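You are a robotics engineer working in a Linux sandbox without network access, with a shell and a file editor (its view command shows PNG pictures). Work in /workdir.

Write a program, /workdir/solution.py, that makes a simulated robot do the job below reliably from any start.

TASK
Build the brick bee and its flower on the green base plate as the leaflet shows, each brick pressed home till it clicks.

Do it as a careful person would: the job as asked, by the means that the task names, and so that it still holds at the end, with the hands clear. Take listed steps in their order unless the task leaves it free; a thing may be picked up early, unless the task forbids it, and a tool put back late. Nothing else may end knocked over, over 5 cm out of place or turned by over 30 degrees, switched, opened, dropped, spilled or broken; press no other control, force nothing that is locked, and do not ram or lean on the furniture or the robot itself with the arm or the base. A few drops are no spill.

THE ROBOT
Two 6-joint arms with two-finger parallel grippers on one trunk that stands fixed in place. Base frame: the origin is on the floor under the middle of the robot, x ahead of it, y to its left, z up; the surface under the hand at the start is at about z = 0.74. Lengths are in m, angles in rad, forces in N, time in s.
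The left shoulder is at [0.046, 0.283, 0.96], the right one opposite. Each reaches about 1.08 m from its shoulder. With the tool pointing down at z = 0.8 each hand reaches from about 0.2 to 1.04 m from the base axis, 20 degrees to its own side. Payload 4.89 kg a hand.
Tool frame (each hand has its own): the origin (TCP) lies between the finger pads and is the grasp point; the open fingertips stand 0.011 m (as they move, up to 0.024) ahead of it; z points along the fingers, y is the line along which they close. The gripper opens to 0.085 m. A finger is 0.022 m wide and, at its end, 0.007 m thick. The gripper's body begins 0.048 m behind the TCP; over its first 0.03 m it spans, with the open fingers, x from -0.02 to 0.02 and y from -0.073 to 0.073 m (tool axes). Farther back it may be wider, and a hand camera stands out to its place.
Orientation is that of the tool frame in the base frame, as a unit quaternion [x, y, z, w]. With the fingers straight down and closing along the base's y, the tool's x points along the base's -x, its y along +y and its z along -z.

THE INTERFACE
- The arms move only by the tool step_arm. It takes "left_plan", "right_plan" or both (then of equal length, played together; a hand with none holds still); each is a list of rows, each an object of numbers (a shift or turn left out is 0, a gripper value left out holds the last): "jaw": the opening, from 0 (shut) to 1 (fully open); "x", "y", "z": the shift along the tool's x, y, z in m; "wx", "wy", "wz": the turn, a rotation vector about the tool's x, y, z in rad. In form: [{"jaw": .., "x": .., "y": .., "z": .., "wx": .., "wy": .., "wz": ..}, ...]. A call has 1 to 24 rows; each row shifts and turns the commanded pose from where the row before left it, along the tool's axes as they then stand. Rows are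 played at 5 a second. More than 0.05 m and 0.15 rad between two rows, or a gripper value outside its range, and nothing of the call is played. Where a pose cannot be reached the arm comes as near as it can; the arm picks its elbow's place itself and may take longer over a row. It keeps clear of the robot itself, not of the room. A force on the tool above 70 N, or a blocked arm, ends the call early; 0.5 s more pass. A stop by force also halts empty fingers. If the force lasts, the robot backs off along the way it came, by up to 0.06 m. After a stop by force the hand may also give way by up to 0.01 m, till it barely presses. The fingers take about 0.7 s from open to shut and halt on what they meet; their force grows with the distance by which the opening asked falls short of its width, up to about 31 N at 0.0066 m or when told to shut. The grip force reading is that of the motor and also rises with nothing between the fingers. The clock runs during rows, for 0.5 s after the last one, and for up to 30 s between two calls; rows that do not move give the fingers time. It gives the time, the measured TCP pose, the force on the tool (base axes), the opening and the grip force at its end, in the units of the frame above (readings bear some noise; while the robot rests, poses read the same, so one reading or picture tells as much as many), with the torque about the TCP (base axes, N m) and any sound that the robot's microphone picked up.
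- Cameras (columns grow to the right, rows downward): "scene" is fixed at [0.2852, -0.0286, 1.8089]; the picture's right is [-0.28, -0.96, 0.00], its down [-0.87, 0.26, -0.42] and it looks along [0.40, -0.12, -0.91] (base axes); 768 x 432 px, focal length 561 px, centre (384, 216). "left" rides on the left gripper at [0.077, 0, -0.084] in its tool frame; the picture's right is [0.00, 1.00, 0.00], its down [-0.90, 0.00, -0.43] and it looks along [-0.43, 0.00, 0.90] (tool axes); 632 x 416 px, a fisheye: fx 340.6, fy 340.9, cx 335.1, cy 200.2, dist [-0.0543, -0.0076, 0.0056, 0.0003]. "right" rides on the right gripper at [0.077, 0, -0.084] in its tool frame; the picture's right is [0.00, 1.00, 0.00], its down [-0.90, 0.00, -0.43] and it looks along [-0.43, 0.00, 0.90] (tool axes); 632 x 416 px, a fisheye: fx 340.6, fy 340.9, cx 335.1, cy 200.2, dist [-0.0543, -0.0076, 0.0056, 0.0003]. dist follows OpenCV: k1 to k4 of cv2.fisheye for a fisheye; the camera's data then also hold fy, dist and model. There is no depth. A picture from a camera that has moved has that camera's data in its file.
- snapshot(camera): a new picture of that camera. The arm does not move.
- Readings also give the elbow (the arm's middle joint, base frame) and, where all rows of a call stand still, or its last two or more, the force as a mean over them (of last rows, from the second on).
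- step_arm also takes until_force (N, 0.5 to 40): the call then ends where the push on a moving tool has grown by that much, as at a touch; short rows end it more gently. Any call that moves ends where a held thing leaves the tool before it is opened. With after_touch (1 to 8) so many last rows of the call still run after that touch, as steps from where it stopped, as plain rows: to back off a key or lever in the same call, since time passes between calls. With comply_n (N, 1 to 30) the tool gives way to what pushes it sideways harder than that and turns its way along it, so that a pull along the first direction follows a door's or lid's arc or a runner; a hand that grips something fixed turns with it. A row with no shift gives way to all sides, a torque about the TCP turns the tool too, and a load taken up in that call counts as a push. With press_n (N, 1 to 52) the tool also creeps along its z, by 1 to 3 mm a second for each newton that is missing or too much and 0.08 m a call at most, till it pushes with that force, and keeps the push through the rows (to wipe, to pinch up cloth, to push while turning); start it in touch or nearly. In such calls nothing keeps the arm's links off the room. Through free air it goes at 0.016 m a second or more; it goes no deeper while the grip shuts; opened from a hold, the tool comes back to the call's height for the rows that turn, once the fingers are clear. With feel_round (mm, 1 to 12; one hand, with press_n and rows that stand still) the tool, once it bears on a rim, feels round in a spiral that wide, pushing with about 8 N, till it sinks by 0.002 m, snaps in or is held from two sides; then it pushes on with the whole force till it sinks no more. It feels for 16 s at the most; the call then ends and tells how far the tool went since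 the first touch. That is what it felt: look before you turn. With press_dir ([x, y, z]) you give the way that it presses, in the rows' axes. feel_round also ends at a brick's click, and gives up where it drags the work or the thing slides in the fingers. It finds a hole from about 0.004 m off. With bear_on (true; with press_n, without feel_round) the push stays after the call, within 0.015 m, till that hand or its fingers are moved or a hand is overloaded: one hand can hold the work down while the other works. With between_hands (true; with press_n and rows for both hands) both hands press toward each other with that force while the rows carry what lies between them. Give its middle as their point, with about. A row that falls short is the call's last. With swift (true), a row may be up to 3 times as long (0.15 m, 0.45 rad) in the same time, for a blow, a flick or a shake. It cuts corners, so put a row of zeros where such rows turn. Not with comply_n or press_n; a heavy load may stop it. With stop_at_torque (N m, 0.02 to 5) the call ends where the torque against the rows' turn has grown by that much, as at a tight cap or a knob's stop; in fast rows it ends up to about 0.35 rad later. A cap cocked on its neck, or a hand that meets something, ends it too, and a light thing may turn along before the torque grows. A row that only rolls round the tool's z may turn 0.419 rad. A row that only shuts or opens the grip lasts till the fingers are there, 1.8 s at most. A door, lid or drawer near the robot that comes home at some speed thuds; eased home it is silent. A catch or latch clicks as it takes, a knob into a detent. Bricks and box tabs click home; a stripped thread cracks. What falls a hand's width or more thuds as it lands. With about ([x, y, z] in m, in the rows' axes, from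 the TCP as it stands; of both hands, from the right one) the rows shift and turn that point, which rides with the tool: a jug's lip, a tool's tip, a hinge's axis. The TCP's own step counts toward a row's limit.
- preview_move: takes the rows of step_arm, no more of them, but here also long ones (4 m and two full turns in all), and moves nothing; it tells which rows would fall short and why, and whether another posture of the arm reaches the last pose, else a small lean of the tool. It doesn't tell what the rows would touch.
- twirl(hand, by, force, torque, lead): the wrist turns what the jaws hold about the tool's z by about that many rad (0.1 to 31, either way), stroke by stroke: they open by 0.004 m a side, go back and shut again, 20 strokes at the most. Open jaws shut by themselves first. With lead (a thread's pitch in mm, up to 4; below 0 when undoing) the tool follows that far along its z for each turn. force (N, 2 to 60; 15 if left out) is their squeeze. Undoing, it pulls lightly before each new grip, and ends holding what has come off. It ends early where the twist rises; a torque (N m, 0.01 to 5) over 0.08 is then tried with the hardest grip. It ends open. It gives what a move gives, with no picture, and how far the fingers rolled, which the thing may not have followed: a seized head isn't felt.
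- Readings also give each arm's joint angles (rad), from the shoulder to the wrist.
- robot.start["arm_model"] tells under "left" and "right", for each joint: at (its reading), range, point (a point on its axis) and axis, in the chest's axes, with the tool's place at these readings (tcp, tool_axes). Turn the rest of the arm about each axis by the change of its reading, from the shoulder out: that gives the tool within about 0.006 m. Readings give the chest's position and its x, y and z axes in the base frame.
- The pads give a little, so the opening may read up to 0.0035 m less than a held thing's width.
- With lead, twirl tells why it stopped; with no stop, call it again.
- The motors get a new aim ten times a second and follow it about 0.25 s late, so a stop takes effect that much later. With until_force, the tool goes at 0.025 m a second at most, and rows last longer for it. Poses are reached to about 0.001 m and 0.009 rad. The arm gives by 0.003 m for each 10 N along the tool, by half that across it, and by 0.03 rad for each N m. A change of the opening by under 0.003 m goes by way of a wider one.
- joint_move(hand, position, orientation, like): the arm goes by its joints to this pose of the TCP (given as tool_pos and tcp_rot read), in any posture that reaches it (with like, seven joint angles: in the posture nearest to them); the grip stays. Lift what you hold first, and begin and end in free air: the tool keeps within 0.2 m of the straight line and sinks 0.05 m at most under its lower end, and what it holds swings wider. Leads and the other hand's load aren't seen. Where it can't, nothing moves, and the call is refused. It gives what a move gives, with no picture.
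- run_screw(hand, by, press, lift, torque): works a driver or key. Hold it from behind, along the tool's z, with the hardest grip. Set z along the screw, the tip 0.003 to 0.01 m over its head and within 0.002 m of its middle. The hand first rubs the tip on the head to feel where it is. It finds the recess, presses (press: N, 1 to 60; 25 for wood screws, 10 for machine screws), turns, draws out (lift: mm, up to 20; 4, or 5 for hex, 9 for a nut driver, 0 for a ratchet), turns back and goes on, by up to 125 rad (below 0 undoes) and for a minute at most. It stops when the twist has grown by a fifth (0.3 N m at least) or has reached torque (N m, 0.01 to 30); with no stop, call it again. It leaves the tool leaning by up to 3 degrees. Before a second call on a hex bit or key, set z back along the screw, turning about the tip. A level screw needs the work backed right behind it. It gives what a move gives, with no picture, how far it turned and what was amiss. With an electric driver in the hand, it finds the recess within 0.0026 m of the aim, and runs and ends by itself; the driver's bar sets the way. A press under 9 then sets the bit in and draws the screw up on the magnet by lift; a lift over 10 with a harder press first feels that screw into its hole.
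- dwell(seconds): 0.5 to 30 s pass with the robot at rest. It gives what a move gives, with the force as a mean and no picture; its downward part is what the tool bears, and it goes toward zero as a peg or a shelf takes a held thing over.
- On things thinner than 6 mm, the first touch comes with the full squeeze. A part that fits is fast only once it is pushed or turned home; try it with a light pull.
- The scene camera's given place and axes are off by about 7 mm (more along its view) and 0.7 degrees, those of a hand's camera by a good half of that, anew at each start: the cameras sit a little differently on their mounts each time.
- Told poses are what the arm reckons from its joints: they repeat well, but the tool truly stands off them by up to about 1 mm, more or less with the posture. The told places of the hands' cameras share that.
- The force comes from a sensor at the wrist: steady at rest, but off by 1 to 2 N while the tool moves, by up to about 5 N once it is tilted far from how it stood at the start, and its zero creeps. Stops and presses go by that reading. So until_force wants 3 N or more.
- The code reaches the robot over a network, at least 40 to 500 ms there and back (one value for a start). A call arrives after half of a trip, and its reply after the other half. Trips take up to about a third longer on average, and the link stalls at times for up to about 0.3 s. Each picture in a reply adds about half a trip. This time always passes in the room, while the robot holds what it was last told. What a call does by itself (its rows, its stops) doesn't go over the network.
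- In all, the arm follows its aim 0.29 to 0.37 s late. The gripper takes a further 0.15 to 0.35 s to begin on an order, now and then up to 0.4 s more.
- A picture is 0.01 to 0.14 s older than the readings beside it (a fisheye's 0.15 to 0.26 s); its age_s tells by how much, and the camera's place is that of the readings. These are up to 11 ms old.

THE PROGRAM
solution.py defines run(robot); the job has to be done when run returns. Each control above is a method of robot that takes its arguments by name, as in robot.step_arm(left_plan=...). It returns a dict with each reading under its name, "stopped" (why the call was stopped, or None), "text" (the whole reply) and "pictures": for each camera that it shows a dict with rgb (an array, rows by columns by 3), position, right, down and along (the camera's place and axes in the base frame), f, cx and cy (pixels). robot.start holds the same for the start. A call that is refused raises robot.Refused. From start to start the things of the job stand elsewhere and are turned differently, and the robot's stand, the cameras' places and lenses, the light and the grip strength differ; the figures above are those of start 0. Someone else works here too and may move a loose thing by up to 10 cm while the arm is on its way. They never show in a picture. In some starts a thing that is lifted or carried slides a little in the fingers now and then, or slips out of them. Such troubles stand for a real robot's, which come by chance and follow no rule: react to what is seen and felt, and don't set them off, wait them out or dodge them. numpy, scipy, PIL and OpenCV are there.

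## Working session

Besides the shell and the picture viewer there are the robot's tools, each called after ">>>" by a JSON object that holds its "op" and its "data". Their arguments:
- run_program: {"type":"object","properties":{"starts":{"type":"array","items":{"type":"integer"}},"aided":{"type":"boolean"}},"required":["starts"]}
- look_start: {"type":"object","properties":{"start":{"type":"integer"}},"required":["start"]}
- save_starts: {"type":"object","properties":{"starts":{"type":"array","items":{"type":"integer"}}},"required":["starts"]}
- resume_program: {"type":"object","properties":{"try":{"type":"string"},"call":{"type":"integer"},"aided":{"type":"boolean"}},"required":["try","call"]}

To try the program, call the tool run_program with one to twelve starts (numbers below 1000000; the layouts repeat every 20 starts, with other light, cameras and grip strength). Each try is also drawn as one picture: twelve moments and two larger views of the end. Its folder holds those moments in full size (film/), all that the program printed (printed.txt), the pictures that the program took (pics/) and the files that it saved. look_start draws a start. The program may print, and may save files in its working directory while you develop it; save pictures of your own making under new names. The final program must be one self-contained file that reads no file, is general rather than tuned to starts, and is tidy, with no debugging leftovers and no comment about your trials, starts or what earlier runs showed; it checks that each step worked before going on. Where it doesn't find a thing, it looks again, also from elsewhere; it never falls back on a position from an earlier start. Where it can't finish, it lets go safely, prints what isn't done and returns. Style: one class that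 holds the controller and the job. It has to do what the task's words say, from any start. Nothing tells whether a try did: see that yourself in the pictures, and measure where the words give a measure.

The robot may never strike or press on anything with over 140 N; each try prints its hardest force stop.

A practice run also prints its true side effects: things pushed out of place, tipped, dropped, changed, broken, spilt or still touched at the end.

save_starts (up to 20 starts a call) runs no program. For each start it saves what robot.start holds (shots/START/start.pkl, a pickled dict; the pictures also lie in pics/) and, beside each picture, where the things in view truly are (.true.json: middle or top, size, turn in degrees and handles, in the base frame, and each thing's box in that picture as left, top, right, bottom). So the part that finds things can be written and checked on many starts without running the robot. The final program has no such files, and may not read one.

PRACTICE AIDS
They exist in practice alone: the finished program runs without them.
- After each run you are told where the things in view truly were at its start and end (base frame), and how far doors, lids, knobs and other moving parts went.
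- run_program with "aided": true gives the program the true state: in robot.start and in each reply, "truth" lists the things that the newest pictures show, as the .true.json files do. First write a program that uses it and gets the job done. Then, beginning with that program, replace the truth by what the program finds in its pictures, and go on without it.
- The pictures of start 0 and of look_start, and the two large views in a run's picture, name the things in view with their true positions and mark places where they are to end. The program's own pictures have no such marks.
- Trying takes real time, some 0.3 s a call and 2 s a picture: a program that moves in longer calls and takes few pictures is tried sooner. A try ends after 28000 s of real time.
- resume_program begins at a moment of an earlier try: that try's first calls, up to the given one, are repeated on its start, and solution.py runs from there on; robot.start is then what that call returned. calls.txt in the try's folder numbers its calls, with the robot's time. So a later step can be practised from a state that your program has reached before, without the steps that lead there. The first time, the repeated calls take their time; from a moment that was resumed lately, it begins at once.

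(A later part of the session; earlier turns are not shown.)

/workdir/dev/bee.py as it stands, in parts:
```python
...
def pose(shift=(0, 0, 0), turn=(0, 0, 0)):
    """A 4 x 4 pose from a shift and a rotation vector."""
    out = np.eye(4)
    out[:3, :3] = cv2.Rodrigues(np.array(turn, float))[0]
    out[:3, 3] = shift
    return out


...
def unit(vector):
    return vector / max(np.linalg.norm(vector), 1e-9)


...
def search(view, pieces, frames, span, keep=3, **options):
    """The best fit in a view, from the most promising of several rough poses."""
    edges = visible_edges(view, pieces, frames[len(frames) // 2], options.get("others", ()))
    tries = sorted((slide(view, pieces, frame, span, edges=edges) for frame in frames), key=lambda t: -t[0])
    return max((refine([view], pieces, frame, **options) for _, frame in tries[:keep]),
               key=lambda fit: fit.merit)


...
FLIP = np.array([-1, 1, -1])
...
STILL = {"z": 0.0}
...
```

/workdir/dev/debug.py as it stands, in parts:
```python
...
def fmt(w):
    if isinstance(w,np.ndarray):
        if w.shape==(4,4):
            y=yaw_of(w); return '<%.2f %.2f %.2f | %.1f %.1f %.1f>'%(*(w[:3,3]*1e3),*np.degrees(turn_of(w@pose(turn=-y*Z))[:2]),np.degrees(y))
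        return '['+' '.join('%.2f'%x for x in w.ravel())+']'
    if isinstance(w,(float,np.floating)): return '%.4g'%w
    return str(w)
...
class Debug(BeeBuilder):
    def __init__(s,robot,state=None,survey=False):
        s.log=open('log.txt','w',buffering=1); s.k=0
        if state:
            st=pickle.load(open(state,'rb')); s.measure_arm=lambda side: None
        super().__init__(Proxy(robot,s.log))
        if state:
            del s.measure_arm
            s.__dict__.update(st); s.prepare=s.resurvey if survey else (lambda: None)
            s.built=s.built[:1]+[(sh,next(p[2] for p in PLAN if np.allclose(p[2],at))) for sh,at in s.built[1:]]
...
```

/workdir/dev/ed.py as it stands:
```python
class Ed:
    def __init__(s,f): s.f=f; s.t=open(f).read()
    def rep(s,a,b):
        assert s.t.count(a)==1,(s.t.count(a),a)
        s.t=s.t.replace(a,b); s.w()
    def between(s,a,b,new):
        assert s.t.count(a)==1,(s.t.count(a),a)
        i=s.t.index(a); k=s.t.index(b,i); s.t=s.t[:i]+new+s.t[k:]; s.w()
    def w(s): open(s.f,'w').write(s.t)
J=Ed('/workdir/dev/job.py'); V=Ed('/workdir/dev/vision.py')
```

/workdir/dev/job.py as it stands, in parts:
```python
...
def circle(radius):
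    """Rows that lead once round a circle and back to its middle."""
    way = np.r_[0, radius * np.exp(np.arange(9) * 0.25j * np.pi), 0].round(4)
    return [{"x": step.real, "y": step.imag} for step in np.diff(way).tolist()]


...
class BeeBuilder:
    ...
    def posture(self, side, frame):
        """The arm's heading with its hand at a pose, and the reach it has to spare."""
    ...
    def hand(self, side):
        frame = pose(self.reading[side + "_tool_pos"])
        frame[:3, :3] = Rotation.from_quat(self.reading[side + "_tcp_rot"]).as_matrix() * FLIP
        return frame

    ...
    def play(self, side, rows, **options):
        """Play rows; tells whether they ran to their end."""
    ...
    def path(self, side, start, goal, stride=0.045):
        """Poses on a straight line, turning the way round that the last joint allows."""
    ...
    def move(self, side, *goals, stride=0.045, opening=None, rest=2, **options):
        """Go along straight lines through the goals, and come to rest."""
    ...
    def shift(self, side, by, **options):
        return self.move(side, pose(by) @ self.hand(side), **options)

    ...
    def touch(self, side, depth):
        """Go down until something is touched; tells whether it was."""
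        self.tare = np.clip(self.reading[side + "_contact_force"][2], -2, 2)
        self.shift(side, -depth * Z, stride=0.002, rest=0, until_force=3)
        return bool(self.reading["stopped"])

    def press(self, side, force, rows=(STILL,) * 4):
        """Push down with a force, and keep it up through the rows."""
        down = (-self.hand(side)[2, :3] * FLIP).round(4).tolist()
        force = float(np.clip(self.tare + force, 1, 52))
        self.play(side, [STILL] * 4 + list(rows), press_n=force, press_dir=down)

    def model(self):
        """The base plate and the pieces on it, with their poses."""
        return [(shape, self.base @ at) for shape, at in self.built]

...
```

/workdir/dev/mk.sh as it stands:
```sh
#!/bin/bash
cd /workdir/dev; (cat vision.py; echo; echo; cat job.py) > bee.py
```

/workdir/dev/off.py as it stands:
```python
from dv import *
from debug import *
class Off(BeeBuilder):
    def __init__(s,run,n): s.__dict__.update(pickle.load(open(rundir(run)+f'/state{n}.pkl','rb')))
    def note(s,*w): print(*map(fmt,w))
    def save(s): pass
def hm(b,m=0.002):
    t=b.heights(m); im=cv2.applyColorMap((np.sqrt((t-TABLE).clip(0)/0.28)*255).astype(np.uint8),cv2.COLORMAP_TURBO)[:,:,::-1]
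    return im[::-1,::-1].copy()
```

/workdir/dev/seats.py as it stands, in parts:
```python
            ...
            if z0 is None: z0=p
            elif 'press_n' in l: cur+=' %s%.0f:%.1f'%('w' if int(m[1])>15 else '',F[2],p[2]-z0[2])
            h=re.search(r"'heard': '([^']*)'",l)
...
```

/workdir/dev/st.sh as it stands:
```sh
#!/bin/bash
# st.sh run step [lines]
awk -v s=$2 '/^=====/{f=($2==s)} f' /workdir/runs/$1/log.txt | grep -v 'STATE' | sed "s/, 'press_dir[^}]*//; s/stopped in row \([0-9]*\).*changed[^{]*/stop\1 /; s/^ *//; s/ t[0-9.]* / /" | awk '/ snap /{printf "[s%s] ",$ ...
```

```bash
cd /workdir; dev/st.sh 018_start67 7 1,200 | grep -v -E '1\.0[12][0-9]*\] F' | sed -n 1,92p | sed "s/'until_force'/u/; s/'press_n'/p/" | cut -c1-135
```

```text
===== 7 black 2x2 brick
#357 r n14 [0.6456, -0.1388, 0.8074] F [1.3, 0.2, -0.3] o 0.0389   
[s115] pick right True [0, 0, 0] tilt 0 0 q 0.653 moved <0.88 -1.12 -0.29 | 0.1 0.2 -0.0>
#359 r n9 [0.6444, -0.1376, 0.7829] F [0.0, 0.1, -0.6] o 0.0389 {u: 6}  
#360 r n3 [0.6443, -0.1375, 0.781] F [0.2, 0.2, 0.3] o 0.0389   
#361 r n1 [0.6443, -0.1375, 0.781] F [0.9, 0.0, -0.1] o 0.0317   
#362 r n4 [0.6443, -0.1374, 0.8158] F [0.6, 0.6, -0.6] o 0.0317   
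[s116] held q 0.6871 <-0.65 0.11 -0.17 | 0.0 -0.0 -0.1> free 0.7075 <-1.12 0.19 -1.20 | 0.2 -0.7 -0.2> 
#364 r n16 [0.7427, -0.0221, 0.8418] F [1.2, -0.2, -0.4] o 0.0317   
[s117] held q 0.5487 <-0.07 0.34 -0.08 | -0.0 -0.0 0.2> free 0.5591 <-0.25 0.17 -0.60 | -0.4 -0.6 0.5> 
model q 0.6247 <-0.35 0.06 0.21 | 0.0 -0.0 -0.3>
#366 r n8 [0.7439, -0.0215, 0.8203] F [0.9, -0.2, -0.9] o 0.0317 {u: 6}  
[s118] held q 0.5498 <-0.53 0.08 -0.08 | -0.0 -0.0 -0.0> free 0.5578 <-1.01 0.05 -0.66 | -0.2 0.0 0.1> 
model q 0.6571 <-0.54 -0.13 0.03 | 0.0 -0.0 0.0>
#368 r n3 [0.7452, -0.0238, 0.8193] F [0.5, 0.8, -0.7] o 0.0317   
#369 r n3 [0.7445, -0.0243, 0.8193] F [0.5, 0.4, -0.8] o 0.0317   
OFF <-0.32 0.26 6.43 | -0.0 -0.1 0.1>
#370 r n6 [0.7442, -0.0234, 0.8171] F [0.6, 0.5, 1.0] o 0.0317 {u: 3} stop5 
#371 r n8 [0.7442, -0.0233, 0.8137] F [-1.9, 1.1, 19.2] o 0.0317 {p: 21.2}  
#372 r n8 [0.7439, -0.0235, 0.8137] F [1.0, 0.7, 2.4] o 0.0317 {p: 1.2}  
[s119] held q 0.4484 <-1.29 0.11 0.24 | -0.0 0.0 0.2> free 0.5339 <-0.84 0.16 1.77 | 0.1 1.7 0.0> SLID
model q 0.6403 <0.13 0.40 -0.00 | 0.0 -0.0 -0.0>
NO CLICK 0.0008325 [-0.37 0.19 2.61]
#374 r n3 [0.7441, -0.0246, 0.818] F [0.4, 0.5, -1.5] o 0.0317   
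[s120] held q 0.5132 <-0.51 -0.06 0.12 | 0.0 0.0 0.2> free 0.5174 <-0.29 0.02 0.45 | 0.2 0.1 0.0> 
model q 0.6311 <-0.38 0.02 0.02 | 0.0 -0.0 0.0>
#376 r n3 [0.7445, -0.0233, 0.8179] F [0.7, 0.1, -0.6] o 0.0317   
OFF <0.30 -0.45 6.85 | 0.1 0.1 -0.2>
#377 r n6 [0.7447, -0.0231, 0.814] F [0.3, -0.2, 0.1] o 0.0317 {u: 3} stop5 
#378 r n8 [0.7447, -0.0229, 0.8124] F [-2.0, -1.3, 19.9] o 0.0317 {p: 21.4}  
#379 r n8 [0.7439, -0.0232, 0.8124] F [0.3, 0.0, 2.2] o 0.0317 {p: 1.4}  
[s121] held q 0.5262 <-0.30 -0.15 0.15 | 0.0 0.1 0.3> free 0.5564 <0.22 -0.08 1.62 | 0.2 1.8 -0.1> 
model q 0.661 <0.21 -0.29 -0.07 | 0.0 -0.0 0.0>
NO CLICK 0.001355 [0.12 0.21 1.58]
HOME <0.12 0.21 1.58 | 0.2 0.2 0.1>
#381 r n1 [0.7441, -0.0232, 0.8115] F [0.6, 0.7, -0.2] o 0.0389   
#382 r n4 [0.7444, -0.0236, 0.8379] F [0.3, 0.4, -1.0] o 0.0389   
#383 r n1 [0.7445, -0.0236, 0.8379] F [0.1, 0.3, -0.9] o 0.0   
#384 r n3 [0.7444, -0.0256, 0.8356] F [0.7, 0.5, -0.5] o 0.0   
#385 r n8 [0.7445, -0.0255, 0.8323] F [0.2, 0.2, 0.5] o 0.0 {u: 3} stop4 
#386 r n8 [0.7448, -0.0254, 0.832] F [-8.6, -4.3, 37.7] o 0.0 {p: 37.5}  
THUMB 3.546 1 WARN
#387 r n5 [0.7445, -0.0255, 0.8413] F [0.9, 0.5, -0.5] o 0.0   
#388 r n3 [0.7444, -0.0255, 0.8363] F [0.2, 0.3, -0.4] o 0.0   
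#389 r n8 [0.7443, -0.0254, 0.8322] F [1.0, 0.2, 0.2] o 0.0 {u: 3} stop4 
#390 r n8 [0.7448, -0.0253, 0.8317] F [-10.6, -5.9, 44.7] o 0.0 {p: 45.6}  
THUMB 3.246 1 WARN
#391 r n6 [0.7444, -0.0254, 0.84] F [0.2, 0.4, -0.9] o 0.0   
TROUBLE
[s134] #422 l n18 [0.7351, 0.0033, 0.8729] F [-0.6, 0.5, 0.0] o 0.0851   
[s135] base q 0.6011 <-1.38 -1.04 0.11 | 0.3 -0.2 0.3>
#424 l n8 [0.674, 0.2383, 0.8064] F [-0.2, 0.4, 0.3] o 0.0389   
[s136] pick left True [0, 0, 0] tilt 0 0 q 0.7804 moved <-1.05 -0.08 -0.26 | 0.1 0.3 -0.1>
#426 l n9 [0.6756, 0.2389, 0.7822] F [0.1, 0.7, 0.5] o 0.0389 {u: 6}  
#427 l n3 [0.6759, 0.239, 0.7789] F [0.1, 0.8, 0.7] o 0.0389   
#428 l n3 [0.6747, 0.2386, 0.7801] F [-0.3, 0.9, 0.3] o 0.0389   
#429 l n1 [0.6747, 0.2386, 0.78] F [-0.1, 0.7, 0.5] o 0.0317   
#430 l n4 [0.6737, 0.239, 0.8146] F [-0.4, 0.7, -0.6] o 0.0317   
[s137] held q 0.7481 <-0.24 0.42 0.21 | 0.0 -0.0 1.1> free 0.7433 <-0.04 0.49 0.55 | 0.2 0.1 0.9> 
#432 l n18 [0.7448, -0.0248, 0.8421] F [0.0, 1.2, -0.3] o 0.0317   
[s138] held q 0.5683 <-0.81 -0.62 0.16 | 0.0 -0.1 0.2> free 0.5755 <-0.47 -0.72 0.25 | -0.2 -0.8 0.2> 
model q 0.6182 <-0.06 -0.26 0.32 | 0.0 -0.0 -0.2>
#434 l n8 [0.7451, -0.0235, 0.8397] F [-0.6, 1.0, 1.1] o 0.0317 {u: 6} stop5 
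[s139] held q 0.5349 <0.22 0.01 -0.03 | 0.0 -0.0 0.1> free 0.5363 <0.12 0.10 -0.35 | 0.3 -0.4 -0.0> 
model q 0.6243 <0.02 -0.10 0.07 | 0.0 -0.0 0.0>
#436 l n3 [0.7464, -0.0246, 0.8315] F [-3.7, 5.6, 21.3] o 0.0317   {'heard': 'click'}
#437 l n3 [0.7465, -0.026, 0.8209] F [-1.1, 2.1, 20.7] o 0.0311   
#438 l n3 [0.7464, -0.0257, 0.8165] F [2.6, 0.3, 19.5] o 0.0317   
OFF <-0.89 -0.54 3.67 | -0.3 0.2 -0.1>
#439 l n6 [0.7461, -0.0255, 0.8116] F [-0.3, 0.4, -0.6] o 0.0317 {u: 3} stop5 
#440 l n8 [0.7469, -0.0261, 0.804] F [-5.6, 2.1, 22.9] o 0.0317 {p: 24.0}  
#441 l n8 [0.7467, -0.026, 0.804] F [-0.6, -0.5, 3.6] o 0.0317 {p: 4.0}  
HOME <-1.34 -0.73 -8.83 | -0.4 0.3 -0.1>
#442 l n1 [0.7464, -0.0255, 0.8022] F [-0.4, 1.3, 1.4] o 0.0389   
#443 l n4 [0.7462, -0.0253, 0.8281] F [-0.5, 0.5, 0.4] o 0.0389   
#444 l n1 [0.7462, -0.0253, 0.828] F [-0.6, 0.6, 0.4] o 0.0317   
#445 l n3 [0.7468, -0.0266, 0.8355] F [-0.2, 0.6, -0.5] o 0.0317   
#446 l n8 [0.7467, -0.0266, 0.8276] F [-0.3, 0.5, -0.5] o 0.0317 {u: 3} stop7 
#447 l n8 [0.7476, -0.0276, 0.8083] F [-2.4, 0.8, 27.5] o 0.0317 {p: 37.5}  {'heard': 'click'}
THUMB -20.78 0 WARN
#448 l n5 [0.7471, -0.0269, 0.8219] F [-0.5, 1.0, -1.8] o 0.0317   
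TROUBLE
#449 l n3 [0.7472, -0.0269, 0.9401] F [-0.2, 0.6, -1.8] o 0.0317   
[s152] #478 l n18 [0.7409, 0.005, 0.8766] F [-0.6, 1.2, 0.3] o 0.0851   
[s153] base q 0.5553 <38.66 8.27 -0.57 | 0.1 -0.1 4.1>
#480 l n6 [0.7538, -0.0221, 0.8748] F [-0.1, 0.6, -0.1] o 0.0851   
[s154] #482 l n10 [0.7533, -0.0305, 0.8746] F [-0.2, 0.8, 0.6] o 0.0851   
[s155] examine black [44.93 43.14] -> yellow 2x2 plate 0.6365 169.3 <739.91 -20.57 795.33 | 2.7 -0.3 28.2> tilt 3
#485 r n14 [0.8212, -0.3444, 0.8193] F [1.0, 0.3, -0.6] o 0.0851   
[s156] #487 r n10 [0.8205, -0.3515, 0.8182] F [0.8, 0.7, -0.9] o 0.0851   
[s157] examine black [36.32 34.69] -> black 2x2 plate 0.6904 250.6 <816.25 -347.48 748.55 | -0.2 0.0 65.0> tilt 0
#490 l n18 [0.8813, 0.1494, 0.8176] F [-0.3, 0.5, 0.3] o 0.0851   
```

```bash
cd /workdir; cat > dev/seats.py <<'E'
import sys,re,glob
import numpy as np
for d in sorted(sum([glob.glob('/workdir/runs/'+a+'*') for a in sys.argv[1:]],[])):
    print('--',d[-12:])
    st=None; cur=None; zt=0
    for l in open(d+'/log.txt'):
        if l.startswith(('=====','OFF','TROUBLE','secure')):
            if cur: print(cur)
            cur=None
        if l.startswith('====='): st=l.split()[1]
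        if l.startswith('OFF'):
            a=np.array(l[5:-2].replace('|','').split(),float)
            cur='%2s (%.1f %.1f)'%(st,*a[:2]); z0=p[2]-a[2]; th=False
        elif l.startswith('   #') and 'snap' not in l:
            m=re.search(r'n(\d+) \[([^\]]*)\] F \[([^\]]*)\]',l); p=np.array(eval(m[2]))*1e3; F=eval(m[3])
            if 'until_force' in l: zt=p[2]
            if not cur: continue
            if not th:
                if 'until_force' in l: cur+=' t%.1f'%(p[2]-z0)
                elif 'press_n' in l and (F[2]>8 or int(m[1])>10): cur+=' %s%.0f:%.1f'%('w' if int(m[1])>10 else '',F[2],p[2]-z0)
            h=re.search(r"'heard': '([^']*)'",l)
            if h: cur+='*'+h[1].replace('click','')
        elif cur and l.startswith('NO CL'): cur+=' v'+l.split()[-1].strip(']')
        elif cur and l.startswith('HOME'): th=True; cur+=' |'
        elif cur and l.startswith('THUMB'):
            g=float(l.split()[1]); cur+=' %.1f>%.1f'%(g+zt-p[2],g)
    if cur: print(cur)
E
python3 dev/seats.py 018_ | pr -2 -t -w 170
```

```text
-- /018_start56									     17 (0.0 0.1) t2.6 20:-0.6* | -0.8>-1.4
 1 (-0.0 0.0) t2.4 28:-0.8* | -0.4>-0.7						     18 (-0.1 0.8) t4.7 21:4.0 w6:3.1 23:-0.3* | -1.0>-1.7
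 2 (-0.1 -0.5) t4.0 29:3.7 w3:2.7 27:-0.8* | -0.5>-0.8				     19 (-0.2 0.3) t3.4 14:3.2 w4:-0.0 12:-1.0* | -1.2>-1.6
 3 (0.0 -0.4) t2.4 23:-0.8* | -0.8>-1.3						     20 (-0.4 -0.2) t2.8 15:2.7 w6:2.7 14:2.5 v2.55
 4 (0.3 -0.1) t2.5 22:-1.7* | -0.7>-1.3						     20 (-0.1 -0.2) t2.4 13:2.4 v2.81
 5 (-0.2 -0.2) t2.9 28:-0.6* | -1.0>-1.3					     20 (0.1 -0.2) t3.0 13:2.9 w6:2.9 14:2.9 w2:-0.6 13:-1.4* | -1.0>-1.5
 6 (-0.5 -0.4) t4.4 22:-0.1* | -1.0>-1.4					     -- /018_start61
 7 (0.3 -0.5) t3.7 24:0.5* | 0.0>-0.5						      1 (-0.8 -0.1) t3.8 26:3.1 w5:2.1 27:-1.6* | -0.9>-1.2
 8 (-0.8 -0.3) t3.0 21:-0.2* | -0.5>-1.3					      2 (-0.2 0.3) t3.6 26:2.3 v2.84
 9 (0.5 -0.5) t2.2 21:-0.8 v-0.33 |* -0.8>-2.1					      2 (0.4 0.5) t2.3 28:-1.7* | -1.1>-1.4
10 (-0.1 0.1) t4.9 22:4.4 w5:3.3 21:0.3 v-2.00 |* -0.1>-1.3			      3 (-0.1 -0.3) t3.0 21:-0.5* | -0.9>-1.3
11 (0.3 -0.3) t2.3 23:-0.5 v0.08 |* 0.2>-0.5					      4 (-0.3 0.1) t2.9 21:-0.5* | -0.7>-1.2
12 (-0.2 0.1) t2.3 23:-0.9* | -0.7>-1.2						      5 (-0.1 -0.5) t3.6 28:-0.1* | -0.5>-0.8
13 (-0.4 0.6) t2.3 23:-1.2* | -0.4>-0.9						      6 (0.3 -0.3) t3.1 22:-0.4* | -0.7>-1.2
14 (-0.5 -0.5) t3.5 29:-1.4* | -0.8>-1.2					      7 (-0.1 0.1) t2.5 20:-0.8 v-0.03 |* -0.3>-1.2
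15 (-0.1 -0.5) t3.4 26:3.0 w3:1.8 27:-1.2* | -1.5>-1.9				      8 (-0.0 0.5) t2.8 23:-0.8* | -0.4>-0.8
16 (0.1 -0.2) t2.2 21:1.8 v2.15 | 2.7>2.4 3.0>1.9				      9 (-0.2 0.3) t3.4 21:0.2**pop v-0.12 |* -0.9>-1.5
17 (-0.3 -0.2) t2.5 20:-0.6* | -1.0>-1.6					     10 (0.3 0.9) t3.8 23:3.5 w3:2.6 21:-0.7* |*pop -0.7>-1.4 -0.6>-1.3
18 (0.3 -0.2) t2.4 21:-1.1* | -1.0>-1.7						     11 (-0.0 0.3) t2.6 22:-1.2* | -0.5>-1.0
19 (-0.1 -0.2) t3.3 14:3.2 w7:3.2 14:3.2 w4:-0.0 16:-1.1* | -0.9>-1.4		     12 (0.6 0.1) t3.6 21:3.6 w4:3.6 22:3.5 w5:2.2 21:-0.8* | -0.4>-1.2
20 (0.4 -0.6) t3.6 14:3.5 w7:3.5 14:3.4 w4:1.2 16:-0.9* | -0.8>-1.4		     13 (-0.1 -0.1) t2.1 21:-1.1 v-0.25 |* -0.6>-1.5
-- /018_start59									     14 (0.0 0.3) t2.3 26:-0.9* | -1.3>-1.8
 1 (-0.2 0.0) t3.3 28:3.1 w4:2.2 29:-1.2* | -0.8>-1.0				     15 (0.8 0.5) t2.7 27:-1.0* | -0.9>-1.4
 2 (0.5 0.2) t2.7 28:-0.9* | -0.8>-1.1						     16 (-0.8 -0.1) t3.0 22:2.6 w5:2.8 22:2.7 w4:1.7 19:-1.5* | -1.4>-2.3
 3 (-0.1 -0.0) t2.9 22:-0.5* | -0.8>-1.2					     17 (0.0 -0.0) t2.6 20:-0.7* | -0.9>-1.6
 4 (-0.5 0.2) t2.8 21:-0.3* | -0.6>-1.1						     18 (-0.1 0.2) t3.8 22:0.5* | -1.3>-2.1
 5 (-0.7 -0.6) t4.2 27:-0.5* | -0.4>-0.8					     19 (-0.3 0.6) t4.3 11:-0.4* | -0.8>-1.3
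 6 (-0.4 -0.3) t4.2 22:0.1* | -0.4>-0.9						     20 (-0.1 0.5) t3.4 13:3.1 w3:3.1 14:3.1 w2:0.9 12:-1.3* | -0.6>-1.0
 7 (-0.2 0.5) t3.5 22:0.2 v0.53 |* 0.3>-0.3					     -- /018_start67
 8 (0.2 -0.3) t3.9 21:3.4 w4:2.6 20:-0.3**pop v-0.05 |* -0.4>-0.8		      1 (-0.1 0.2) t2.8 28:-3.8* | -0.1>-0.3
 9 (-0.4 -0.0) t1.9 22:-1.2**pop v-0.29 |* -1.0>-1.7				      2 (-0.3 0.4) t3.6 28:-2.1 v-0.04 |* 0.9>-0.1
10 (0.8 -0.2) t4.1 21:1.2 v0.89 |* -0.3>-1.7					      3 (0.1 -0.4) t2.5 20:-3.5* | -0.2>-0.7
11 (0.5 -0.5) t3.5 22:3.2 w4:2.1 21:-0.9 v0.17 |* -0.3>-1.0			      4 (0.0 -0.3) t3.0 20:-2.9* | -0.4>-0.8
12 (0.1 0.7) t2.7 21:-0.5* | -0.8>-1.3						      5 (-0.2 0.5) t3.5 28:-0.5* | 0.1>-0.2
13 (0.5 -0.4) t2.5 22:-0.9* | -1.3>-1.7						      6 (-0.6 0.7) t5.9 19:3.8 w4:2.6 19:-1.7* | -0.2>-0.6
14 (0.3 0.0) t2.8 26:-0.2* | -1.1>-1.5						      7 (-0.3 0.3) t4.2 19:0.8 v2.61
15 (-0.1 -0.2) t2.5 28:-0.8* | -1.0>-1.5					      7 (0.3 -0.5) t3.0 20:1.4 v1.58 | 3.8>3.5 3.7>3.2
16 (0.9 0.4) t2.3 22:-0.4 v-0.16 |* -0.7>-1.7					      7 (-0.9 -0.5) t-1.2 23:-8.8 |* -1.5>-20.8
```

```bash
cd /workdir; f() { sed "s/'until_force'/u/; s/'press_n'/p/" | cut -c1-135; }; dev/st.sh 018_start61 9 1,200 | sed -n '/^OFF/,$p' | f; dev/st.sh 018_start61 10 1,200 | sed -n '/^OFF/,$p' | head -20 | f; grep -c click runs/018_start61/log.txt; grep 'click, click' runs/018_*/log.txt; dev/st.sh 018_start61 20 1,200 | grep -E 'secure|THUMB|heard' | f | paste - - ; cat runs/018_start61/pics/*_scene.json | head -c 600; ls runs/018_start61/film
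```

```text
OFF <-0.21 0.29 6.18 | 0.3 0.1 -0.3>
#361 l n6 [0.8808, 0.1291, 0.8161] F [-0.2, -0.3, 0.8] o 0.0317 {u: 3} stop5 
#362 l n8 [0.881, 0.1285, 0.8129] F [-7.6, 2.4, 20.6] o 0.0317 {p: 21.4}  {'heard': 'click'}
#363 l n8 [0.8814, 0.1286, 0.8131] F [-0.9, 0.4, 0.2] o 0.0317 {p: 1.4}  {'heard': 'pop'}
[s90] held q 0.6777 <-0.23 -0.34 -0.06 | 0.0 0.1 -0.0> free 0.701 <-0.75 -0.15 -0.04 | 0.5 1.2 0.2> 
model q 0.6538 <-0.56 0.29 0.44 | -0.0 0.0 -0.4>
NO CLICK 0.0003776 [0.60 0.14 -0.12]
HOME <0.60 0.14 -0.12 | 0.4 -0.1 -0.2>
#365 l n1 [0.8804, 0.1283, 0.8123] F [-0.3, -0.3, 0.3] o 0.0383   
#366 l n4 [0.8806, 0.1284, 0.8385] F [-0.2, -0.2, 0.0] o 0.0383   
#367 l n1 [0.8806, 0.1284, 0.8385] F [-0.3, -0.3, -0.3] o 0.0   
#368 l n3 [0.8808, 0.1293, 0.8368] F [-0.4, -0.1, -0.1] o 0.0   
#369 l n8 [0.8809, 0.1292, 0.8289] F [-0.2, -0.1, 0.6] o 0.0 {u: 3} stop8 
#370 l n8 [0.8806, 0.1293, 0.8283] F [-10.2, 3.7, 37.7] o 0.0 {p: 37.9}  {'heard': 'click'}
THUMB -1.496 0 
#371 l n5 [0.8809, 0.1296, 0.8352] F [0.0, 0.1, -0.9] o 0.0   
OFF <0.33 0.87 7.10 | 0.1 -0.0 0.0>
#399 l n6 [0.7907, 0.1547, 0.8356] F [-0.5, 0.0, 0.2] o 0.0317 {u: 3} stop4 
#400 l n8 [0.7908, 0.1547, 0.8353] F [-6.6, 1.6, 23.2] o 0.0317 {p: 21.4}  
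#401 l n14 [0.7913, 0.1554, 0.8344] F [-0.4, 1.0, 3.4] o 0.0317 {p: 4.4}  
#402 l n8 [0.7914, 0.1552, 0.8311] F [-2.0, 2.4, 20.9] o 0.0317 {p: 21.4}  {'heard': 'click'}
#403 l n8 [0.7912, 0.1551, 0.8311] F [0.3, 0.6, 2.2] o 0.0317 {p: 1.4}  
HOME <-0.19 0.24 -0.70 | -0.0 0.1 0.0>
#404 l n1 [0.7911, 0.155, 0.8303] F [-0.4, -0.6, -0.7] o 0.0383   
#405 l n4 [0.7911, 0.1548, 0.8563] F [-0.3, -0.4, -0.3] o 0.0383   
#406 l n1 [0.7912, 0.1548, 0.8563] F [-0.5, 0.2, -0.2] o 0.0   
#407 l n3 [0.7875, 0.1572, 0.8554] F [0.3, 0.5, -0.3] o 0.0   
#408 l n8 [0.7881, 0.1569, 0.8477] F [-0.2, -0.5, 0.3] o 0.0 {u: 3} stop7 
#409 l n8 [0.7885, 0.1569, 0.847] F [-10.4, 2.9, 37.5] o 0.0 {p: 37.7}  {'heard': 'pop'}
THUMB -1.431 1 WARN
#410 l n5 [0.7885, 0.1567, 0.8553] F [-0.2, 0.2, -0.6] o 0.0   
#411 l n3 [0.7885, 0.1567, 0.8553] F [0.1, 0.1, -1.1] o 0.0   
#412 l n8 [0.7884, 0.1567, 0.8478] F [-0.7, 0.6, -0.3] o 0.0 {u: 3} stop7 
#413 l n8 [0.7886, 0.1566, 0.8471] F [-11.3, 4.9, 44.9] o 0.0 {p: 44.9}  
THUMB -1.331 1 WARN
#414 l n6 [0.7891, 0.1564, 0.8557] F [0.0, -0.1, -1.1] o 0.0   
21
#801 l n8 [0.8657, 0.1217, 0.8699] F [-0.4, 1.9, 11.8] o 0.0155 {p: 13.0}  {'heard': 'click'}	THUMB -0.9552 0 
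secure 1x1 round brick 	THUMB -1.09 0 
secure 1x1 round brick 	THUMB -0.8895 0 
secure 2x2 plate 	THUMB -0.8895 0 
secure 2x2 plate 	THUMB -1.09 0 
secure sloped brick 	THUMB -1.19 0 
secure round brick 	THUMB -0.7895 0 
{"position": [0.5111, 0.0111, 1.8263], "right": [0.556, -0.8312, 0.0], "down": [-0.8067, -0.5396, -0.2409], "along": [0.2003, 0.134, -0.9705], "f": 556.4, "cx": 384.0, "cy": 216.0, "age_s": 0.047}{"position": [0.5111, 0.0111, 1.8263], "right": [0.556, -0.8312, 0.0], "down": [-0.8067, -0.5396, -0.2409], "along": [0.2003, 0.134, -0.9705], "f": 556.4, "cx": 384.0, "cy": 216.0, "age_s": 0.051}00_0s.png
01_43s.png
02_95s.png
03_143s.png
04_242s.png
05_375s.png
06_575s.png
07_751s.png
08_925s.png
09_1083s.png
10_1333s.png
11_1612s.png
```

```bash
cd /workdir; ls runs/018_start61/state3*; cat > dev/exp.py <<'E'
from debug import *
class Exp(Debug):
    def show(s,side,tag):
        r=s.reading; h=s.hand(side)
        print(tag,fmt(h),'F',r[side+'_contact_force'],'M',r[side+'_moment'],r.get('heard') or '',(r['stopped'] or '')[:40])
    def pr(s,side,f,tag='',rows=(STILL,)*8,lean=(0,0,0),**k):
        d=unit(np.array(lean)-Z)@s.hand(side)[:3,:3]*FLIP
        s.play(side,list(rows),press_n=float(f),press_dir=d.round(4).tolist(),**k); s.show(side,tag+' p%g'%f)
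E
cat > solution.py <<'E'
import sys; sys.path.insert(0,'/workdir/dev')
from exp import *
def run(robot):
    b=Exp(robot,'/workdir/runs/018_start61/state371.pkl'); s='left'
    top=b.hand(s); hd=b.posture(s,top)[0]; out=np.array([np.cos(hd),np.sin(hd),0]); print(out)
    for tag,k in (('comply',dict(comply_n=1)),('lean.1',dict(lean=-0.1*out)),('lean.2',dict(lean=-0.2*out))):
        b.move(s,top); b.touch(s,0.014); b.show(s,'touch')
        b.pr(s,20,tag,**k); b.pr(s,36,tag,**k)
        b.shift(s,0.03*Z,stride=0.01); b.show(s,'up')
E
```

```text
runs/018_start61/state312.pkl
runs/018_start61/state340.pkl
runs/018_start61/state371.pkl
```

>>> {"op": "resume_program", "data": {"try": "018_start61", "call": 411}}

```text
start 61: the program ran to its end; ended at 818 s after 15 calls; force stops 0; side effects: none; picture: runs/019_start61/film.png
truly, at the start (base frame, m): green base plate middle [0.851, 0.139, 0.754], turned -16.0 degrees; black two-by-four brick middle [0.868, -0.284, 0.761], turned 116.0 degrees; black two-by-four brick middle [0.683, 0.206, 0.761], turned -135.0 degrees; light green round brick middle [0.588, -0.267, 0.752], turned -164.0 degrees; pink round brick middle [0.89, -0.056, 0.761], turned -91.0 degrees; black two-by-eight building plate middle [0.805, 0.348, 0.754], turned -17.0 degrees; yellow two-by-two brick middle [0.784, -0.242, 0.761], turned 32.0 degrees; black two-by-two brick middle [0.697, -0.346, 0.761], turned -172.0 degrees; yellow two-by-two brick middle [0.593, 0.134, 0.757], turned -140.0 degrees; brown two-by-two brick middle [0.679, 0.031, 0.761], turned -71.0 degrees; yellow two-by-two sloped brick middle [0.667, -0.297, 0.761], turned 178.0 degrees; black two-by-two brick middle [0.795, 0.458, 0.761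], turned 42.0 degrees; yellow two-by-two brick middle [0.724, 0.469, 0.758], turned -88.0 degrees; brown two-by-two brick middle [0.764, 0.249, 0.761], turned 133.0 degrees; white two-by-six building plate middle [0.65, -0.128, 0.754], turned -172.0 degrees; white two-by-six building plate middle [0.627, 0.454, 0.754], turned 179.0 degrees
truly, at the end (base frame, m): green base plate middle [0.85, 0.138, 0.754], turned -16.0 degrees; black two-by-four brick middle [0.804, 0.152, 0.767], turned -106.0 degrees; black two-by-four brick middle [0.865, 0.134, 0.767], turned -106.0 degrees; light green round brick middle [0.902, 0.089, 0.767], turned 164.0 degrees; pink round brick middle [0.902, 0.089, 0.786], turned -106.0 degrees; black two-by-eight building plate middle [0.834, 0.143, 0.78], turned -16.0 degrees; yellow two-by-two brick middle [0.788, 0.156, 0.793], turned -16.0 degrees; black two-by-two brick middle [0.698, -0.346, 0.761], turned -172.0 degrees; yellow two-by-two brick middle [0.594, 0.134, 0.757], turned -140.0 degrees; brown two-by-two brick middle [0.88, 0.129, 0.793], turned -107.0 degrees; yellow two-by-two sloped brick middle [0.788, 0.156, 0.812], turned 164.0 degrees; black two-by-two brick middle [0.819, 0.147, 0.793], turned -16.0 degrees; yellow two-by-two brick middle [0.85, 0.138, 0.793], turned -16.0 degrees; brown two-by-two brick middle [0.765, 0.249, 0.761], turned 133.0 degrees; white two-by-six building plate middle [0.651, -0.128, 0.754], turned -172.0 degrees; white two-by-six building plate middle [0.628, 0.454, 0.754], turned 179.0 degrees
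[ 0.98292167 -0.18402441  0.        ]
touch <788.50 156.80 847.90 | 0.0 0.0 -16.6> F [-0.4, 0.1, 0.6] M [0.01, -0.08, 0.0]  stopped in row 7 (left hand): the force 
comply p20 <788.00 156.70 847.20 | -0.1 -1.0 -16.6> F [-1.0, -1.2, 19.2] M [-0.02, -0.29, 0.0]  
comply p36 <786.50 156.90 846.30 | -0.4 -3.9 -16.6> F [-3.1, 1.3, 34.8] M [-0.11, -0.39, 0.0] click 
up <783.90 157.70 857.30 | -0.2 -2.4 -16.6> F [0.1, 1.0, -0.7] M [-0.14, -0.02, 0.0]  
touch <881.20 130.10 828.40 | -0.3 -0.2 -16.6> F [-0.1, 0.1, 0.7] M [-0.01, -0.05, 0.01]  stopped in row 7 (left hand): the force 
lean.1 p20 <881.10 130.10 828.10 | -0.2 -0.7 -16.6> F [-1.0, 1.0, 19.9] M [0.01, 0.02, 0.02]  
lean.1 p36 <881.10 130.00 827.90 | -0.1 -0.9 -16.4> F [-5.7, 1.8, 37.0] M [0.15, 0.07, 0.02]  
up <879.20 130.30 836.70 | -0.0 -0.1 -16.4> F [-0.6, 0.2, -0.7] M [-0.03, -0.08, 0.0]  
touch <881.10 129.30 828.90 | -0.2 0.3 -17.0> F [-0.9, -0.4, -0.5] M [0.03, -0.15, 0.0]  stopped in row 6 (left hand): the force 
lean.2 p20 <880.90 129.40 828.70 | -0.4 -0.3 -17.0> F [0.9, -2.2, 20.6] M [0.09, 0.03, 0.01]  
lean.2 p36 <880.60 129.40 828.50 | -0.4 -0.9 -17.1> F [4.0, -1.4, 35.7] M [0.14, 0.05, 0.0]  
up <876.40 130.40 835.40 | -0.2 0.0 -17.1> F [0.3, 0.5, -0.4] M [-0.08, 0.04, 0.0]
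```

```bash
cd /workdir/dev; python3 - <<'E'
from off import *
import re,glob
b=Off((18,61),371)
rows=[]
for d in glob.glob('/workdir/runs/018_*'):
    L=open(d+'/log.txt').readlines(); R=[]
    for a,l in zip(L,L[1:]):
        if l.startswith('THUMB') and 'press_n' in a:
            m=re.search(r' (\w) n(\d+) \[([^\]]*)\] F \[([^\]]*)\]',a); p=np.array(eval(m[3])); F=np.array(eval(m[4])); s={'l':'left','r':'right'}[m[1]]
            hd,sp=b.posture(s,pose(p)); o=np.array([np.cos(hd),np.sin(hd),0]); t=np.cross(Z,o)
            rows.append((sp,F@o/F[2],F@t/F[2]*SIDES[s]))
r=np.array(rows)
for lo in np.arange(0,0.3,0.03):
    k=r[(r[:,0]>=lo)&(r[:,0]<lo+0.03)]
    if len(k): print('%.2f'%lo,len(k),k[:,1:].mean(0),k[:,1:].std(0))
E
```

```text
0.00 5 [-0.25  0.03] [0.02 0.01]
0.03 9 [-0.24  0.03] [0.04 0.02]
0.06 18 [-0.26  0.03] [0.05 0.02]
0.09 18 [-0.27  0.03] [0.05 0.02]
0.12 25 [-0.28  0.04] [0.03 0.02]
0.15 10 [-0.26  0.03] [0.05 0.02]
0.18 3 [-0.28  0.04] [0.   0.01]
0.21 3 [-0.24 -0.  ] [0.01 0.02]
0.24 10 [-0.21  0.02] [0.07 0.03]
0.27 5 [-0.23  0.03] [0.02 0.01]
```

```bash
cd /workdir/dev; cat > e4.py <<'E'
from ed import *
J.between('    def press(','    def model(','''    def press(self, side, force, rows=(STILL,) * 4, aside=0):
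        """Push down with a force through the rows. The arm's give thrusts outward, so aim a little inward."""
        here = self.hand(side)
        heading = self.posture(side, here)[0]
        down = unit(aside - Z - 0.14 * np.array([np.cos(heading), np.sin(heading), 0]))
        self.play(side, [STILL] * 4 + list(rows), press_n=float(np.clip(self.tare + force, 1, 52)),
                  press_dir=(down @ here[:3, :3] * FLIP).round(4).tolist())

''')
E
python3 e4.py; ./mk.sh; sed -i 's/s.__dict__.update(st); /s.__dict__.update(st); s.reading=robot.start; /' debug.py; cd ..; cat > solution.py <<'E'
import sys; sys.path.insert(0,'/workdir/dev')
from exp import *
def run(robot):
    b=Exp(robot,'/workdir/runs/018_start67/state356.pkl'); s='right'
    b.touch(s,0.014); b.show(s,'touch')
    b.press(s,36); b.show(s,'36')
    for r in (0.0012,0.0022,0.003):
        b.press(s,6,circle(r)); b.show(s,'w%g'%r)
        b.press(s,30); b.show(s,'30')
        if b.hand(s)[2,3]<0.8295: break
    b.press(s,2); b.show(s,'ease')
    b.shift(s,0.015*Z,stride=0.01); b.show(s,'up')
E
```

```text
(no output)
```

>>> {"op": "resume_program", "data": {"try": "018_start67", "call": 388}}

```text
start 67: the program ran to its end; ended at 860 s after 8 calls; force stops 0; side effects: none; picture: runs/020_start67/film.png
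truly, at the start (base frame, m): green base plate middle [0.733, 0.005, 0.754], turned 114.0 degrees; black two-by-four brick middle [0.568, -0.172, 0.761], turned -176.0 degrees; black two-by-four brick middle [0.616, 0.038, 0.761], turned 95.0 degrees; light green round brick middle [0.714, -0.542, 0.752], turned 136.0 degrees; pink round brick middle [0.587, -0.284, 0.761], turned 119.0 degrees; black two-by-eight building plate middle [0.89, 0.275, 0.753], turned -122.0 degrees; yellow two-by-two brick middle [0.851, -0.231, 0.761], turned 76.0 degrees; black two-by-two brick middle [0.646, -0.138, 0.761], turned -83.0 degrees; yellow two-by-two brick middle [0.619, 0.376, 0.756], turned -96.0 degrees; brown two-by-two brick middle [0.537, -0.342, 0.756], turned 71.0 degrees; yellow two-by-two sloped brick middle [0.645, -0.208, 0.761], turned -62.0 degrees; black two-by-two brick middle [0.674, 0.239, 0.761], turned 116.0 degrees; yellow two-by-two brick middle [0.849, 0.057, 0.761], turned 33.0 degrees; brown two-by-two brick middle [0.611, -0.032, 0.761], turned 17.0 degrees; white two-by-six building plate middle [0.628, -0.42, 0.754], turned 83.0 degrees; white two-by-six building plate middle [0.703, 0.312, 0.754], turned -11.0 degrees
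truly, at the end (base frame, m): green base plate middle [0.733, 0.004, 0.754], turned 114.0 degrees; black two-by-four brick middle [0.753, -0.04, 0.767], turned -156.0 degrees; black two-by-four brick middle [0.727, 0.018, 0.767], turned -156.0 degrees; light green round brick middle [0.737, 0.075, 0.767], turned 114.0 degrees; pink round brick middle [0.737, 0.075, 0.786], turned 24.0 degrees; black two-by-eight building plate middle [0.74, -0.011, 0.78], turned 114.0 degrees; yellow two-by-two brick middle [0.759, -0.055, 0.793], turned 24.0 degrees; black two-by-two brick middle [0.746, -0.026, 0.793], turned -156.0 degrees; yellow two-by-two brick middle [0.619, 0.376, 0.756], turned -95.0 degrees; brown two-by-two brick middle [0.538, -0.342, 0.756], turned 71.0 degrees; yellow two-by-two sloped brick middle [0.645, -0.208, 0.761], turned -62.0 degrees; black two-by-two brick middle [0.675, 0.239, 0.761], turned 116.0 degrees; yellow two-by-two brick middle [0.849, 0.057, 0.761], turned 33.0 degrees; brown two-by-two brick middle [0.611, -0.032, 0.761], turned 17.0 degrees; white two-by-six building plate middle [0.628, -0.42, 0.754], turned 83.0 degrees; white two-by-six building plate middle [0.704, 0.312, 0.754], turned -11.0 degrees
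touch <744.10 -25.60 832.20 | 0.0 -0.2 -66.8> F [1.0, 0.2, 0.2] M [-0.04, 0.13, 0.01]  stopped in row 4 (right hand): the force
36 <744.10 -25.80 831.80 | 0.5 -0.5 -66.8> F [-0.9, -0.3, 36.2] M [-0.1, 0.18, 0.01]  
w0.0012 <744.90 -25.40 832.10 | 0.3 0.2 -66.7> F [-0.7, -1.4, 6.8] M [-0.06, 0.15, 0.0]  
30 <744.80 -25.40 831.90 | 0.4 -0.3 -66.7> F [-2.5, -0.7, 30.4] M [-0.18, 0.09, 0.0]  
w0.0022 <743.80 -25.40 830.50 | 0.2 0.3 -66.7> F [-1.7, -0.8, 4.8] M [-0.13, 0.13, -0.01]  
30 <744.20 -25.50 827.70 | 0.4 -0.2 -66.7> F [-0.9, -0.4, 29.4] M [-0.2, 0.24, -0.01] click 
ease <744.40 -25.40 828.10 | 0.3 0.3 -66.8> F [0.6, -0.5, 0.2] M [0.03, 0.06, 0.0]  
up <744.30 -25.50 842.90 | 0.3 0.3 -66.8> F [0.5, 0.2, -1.4] M [-0.03, 0.07, 0.0]
```

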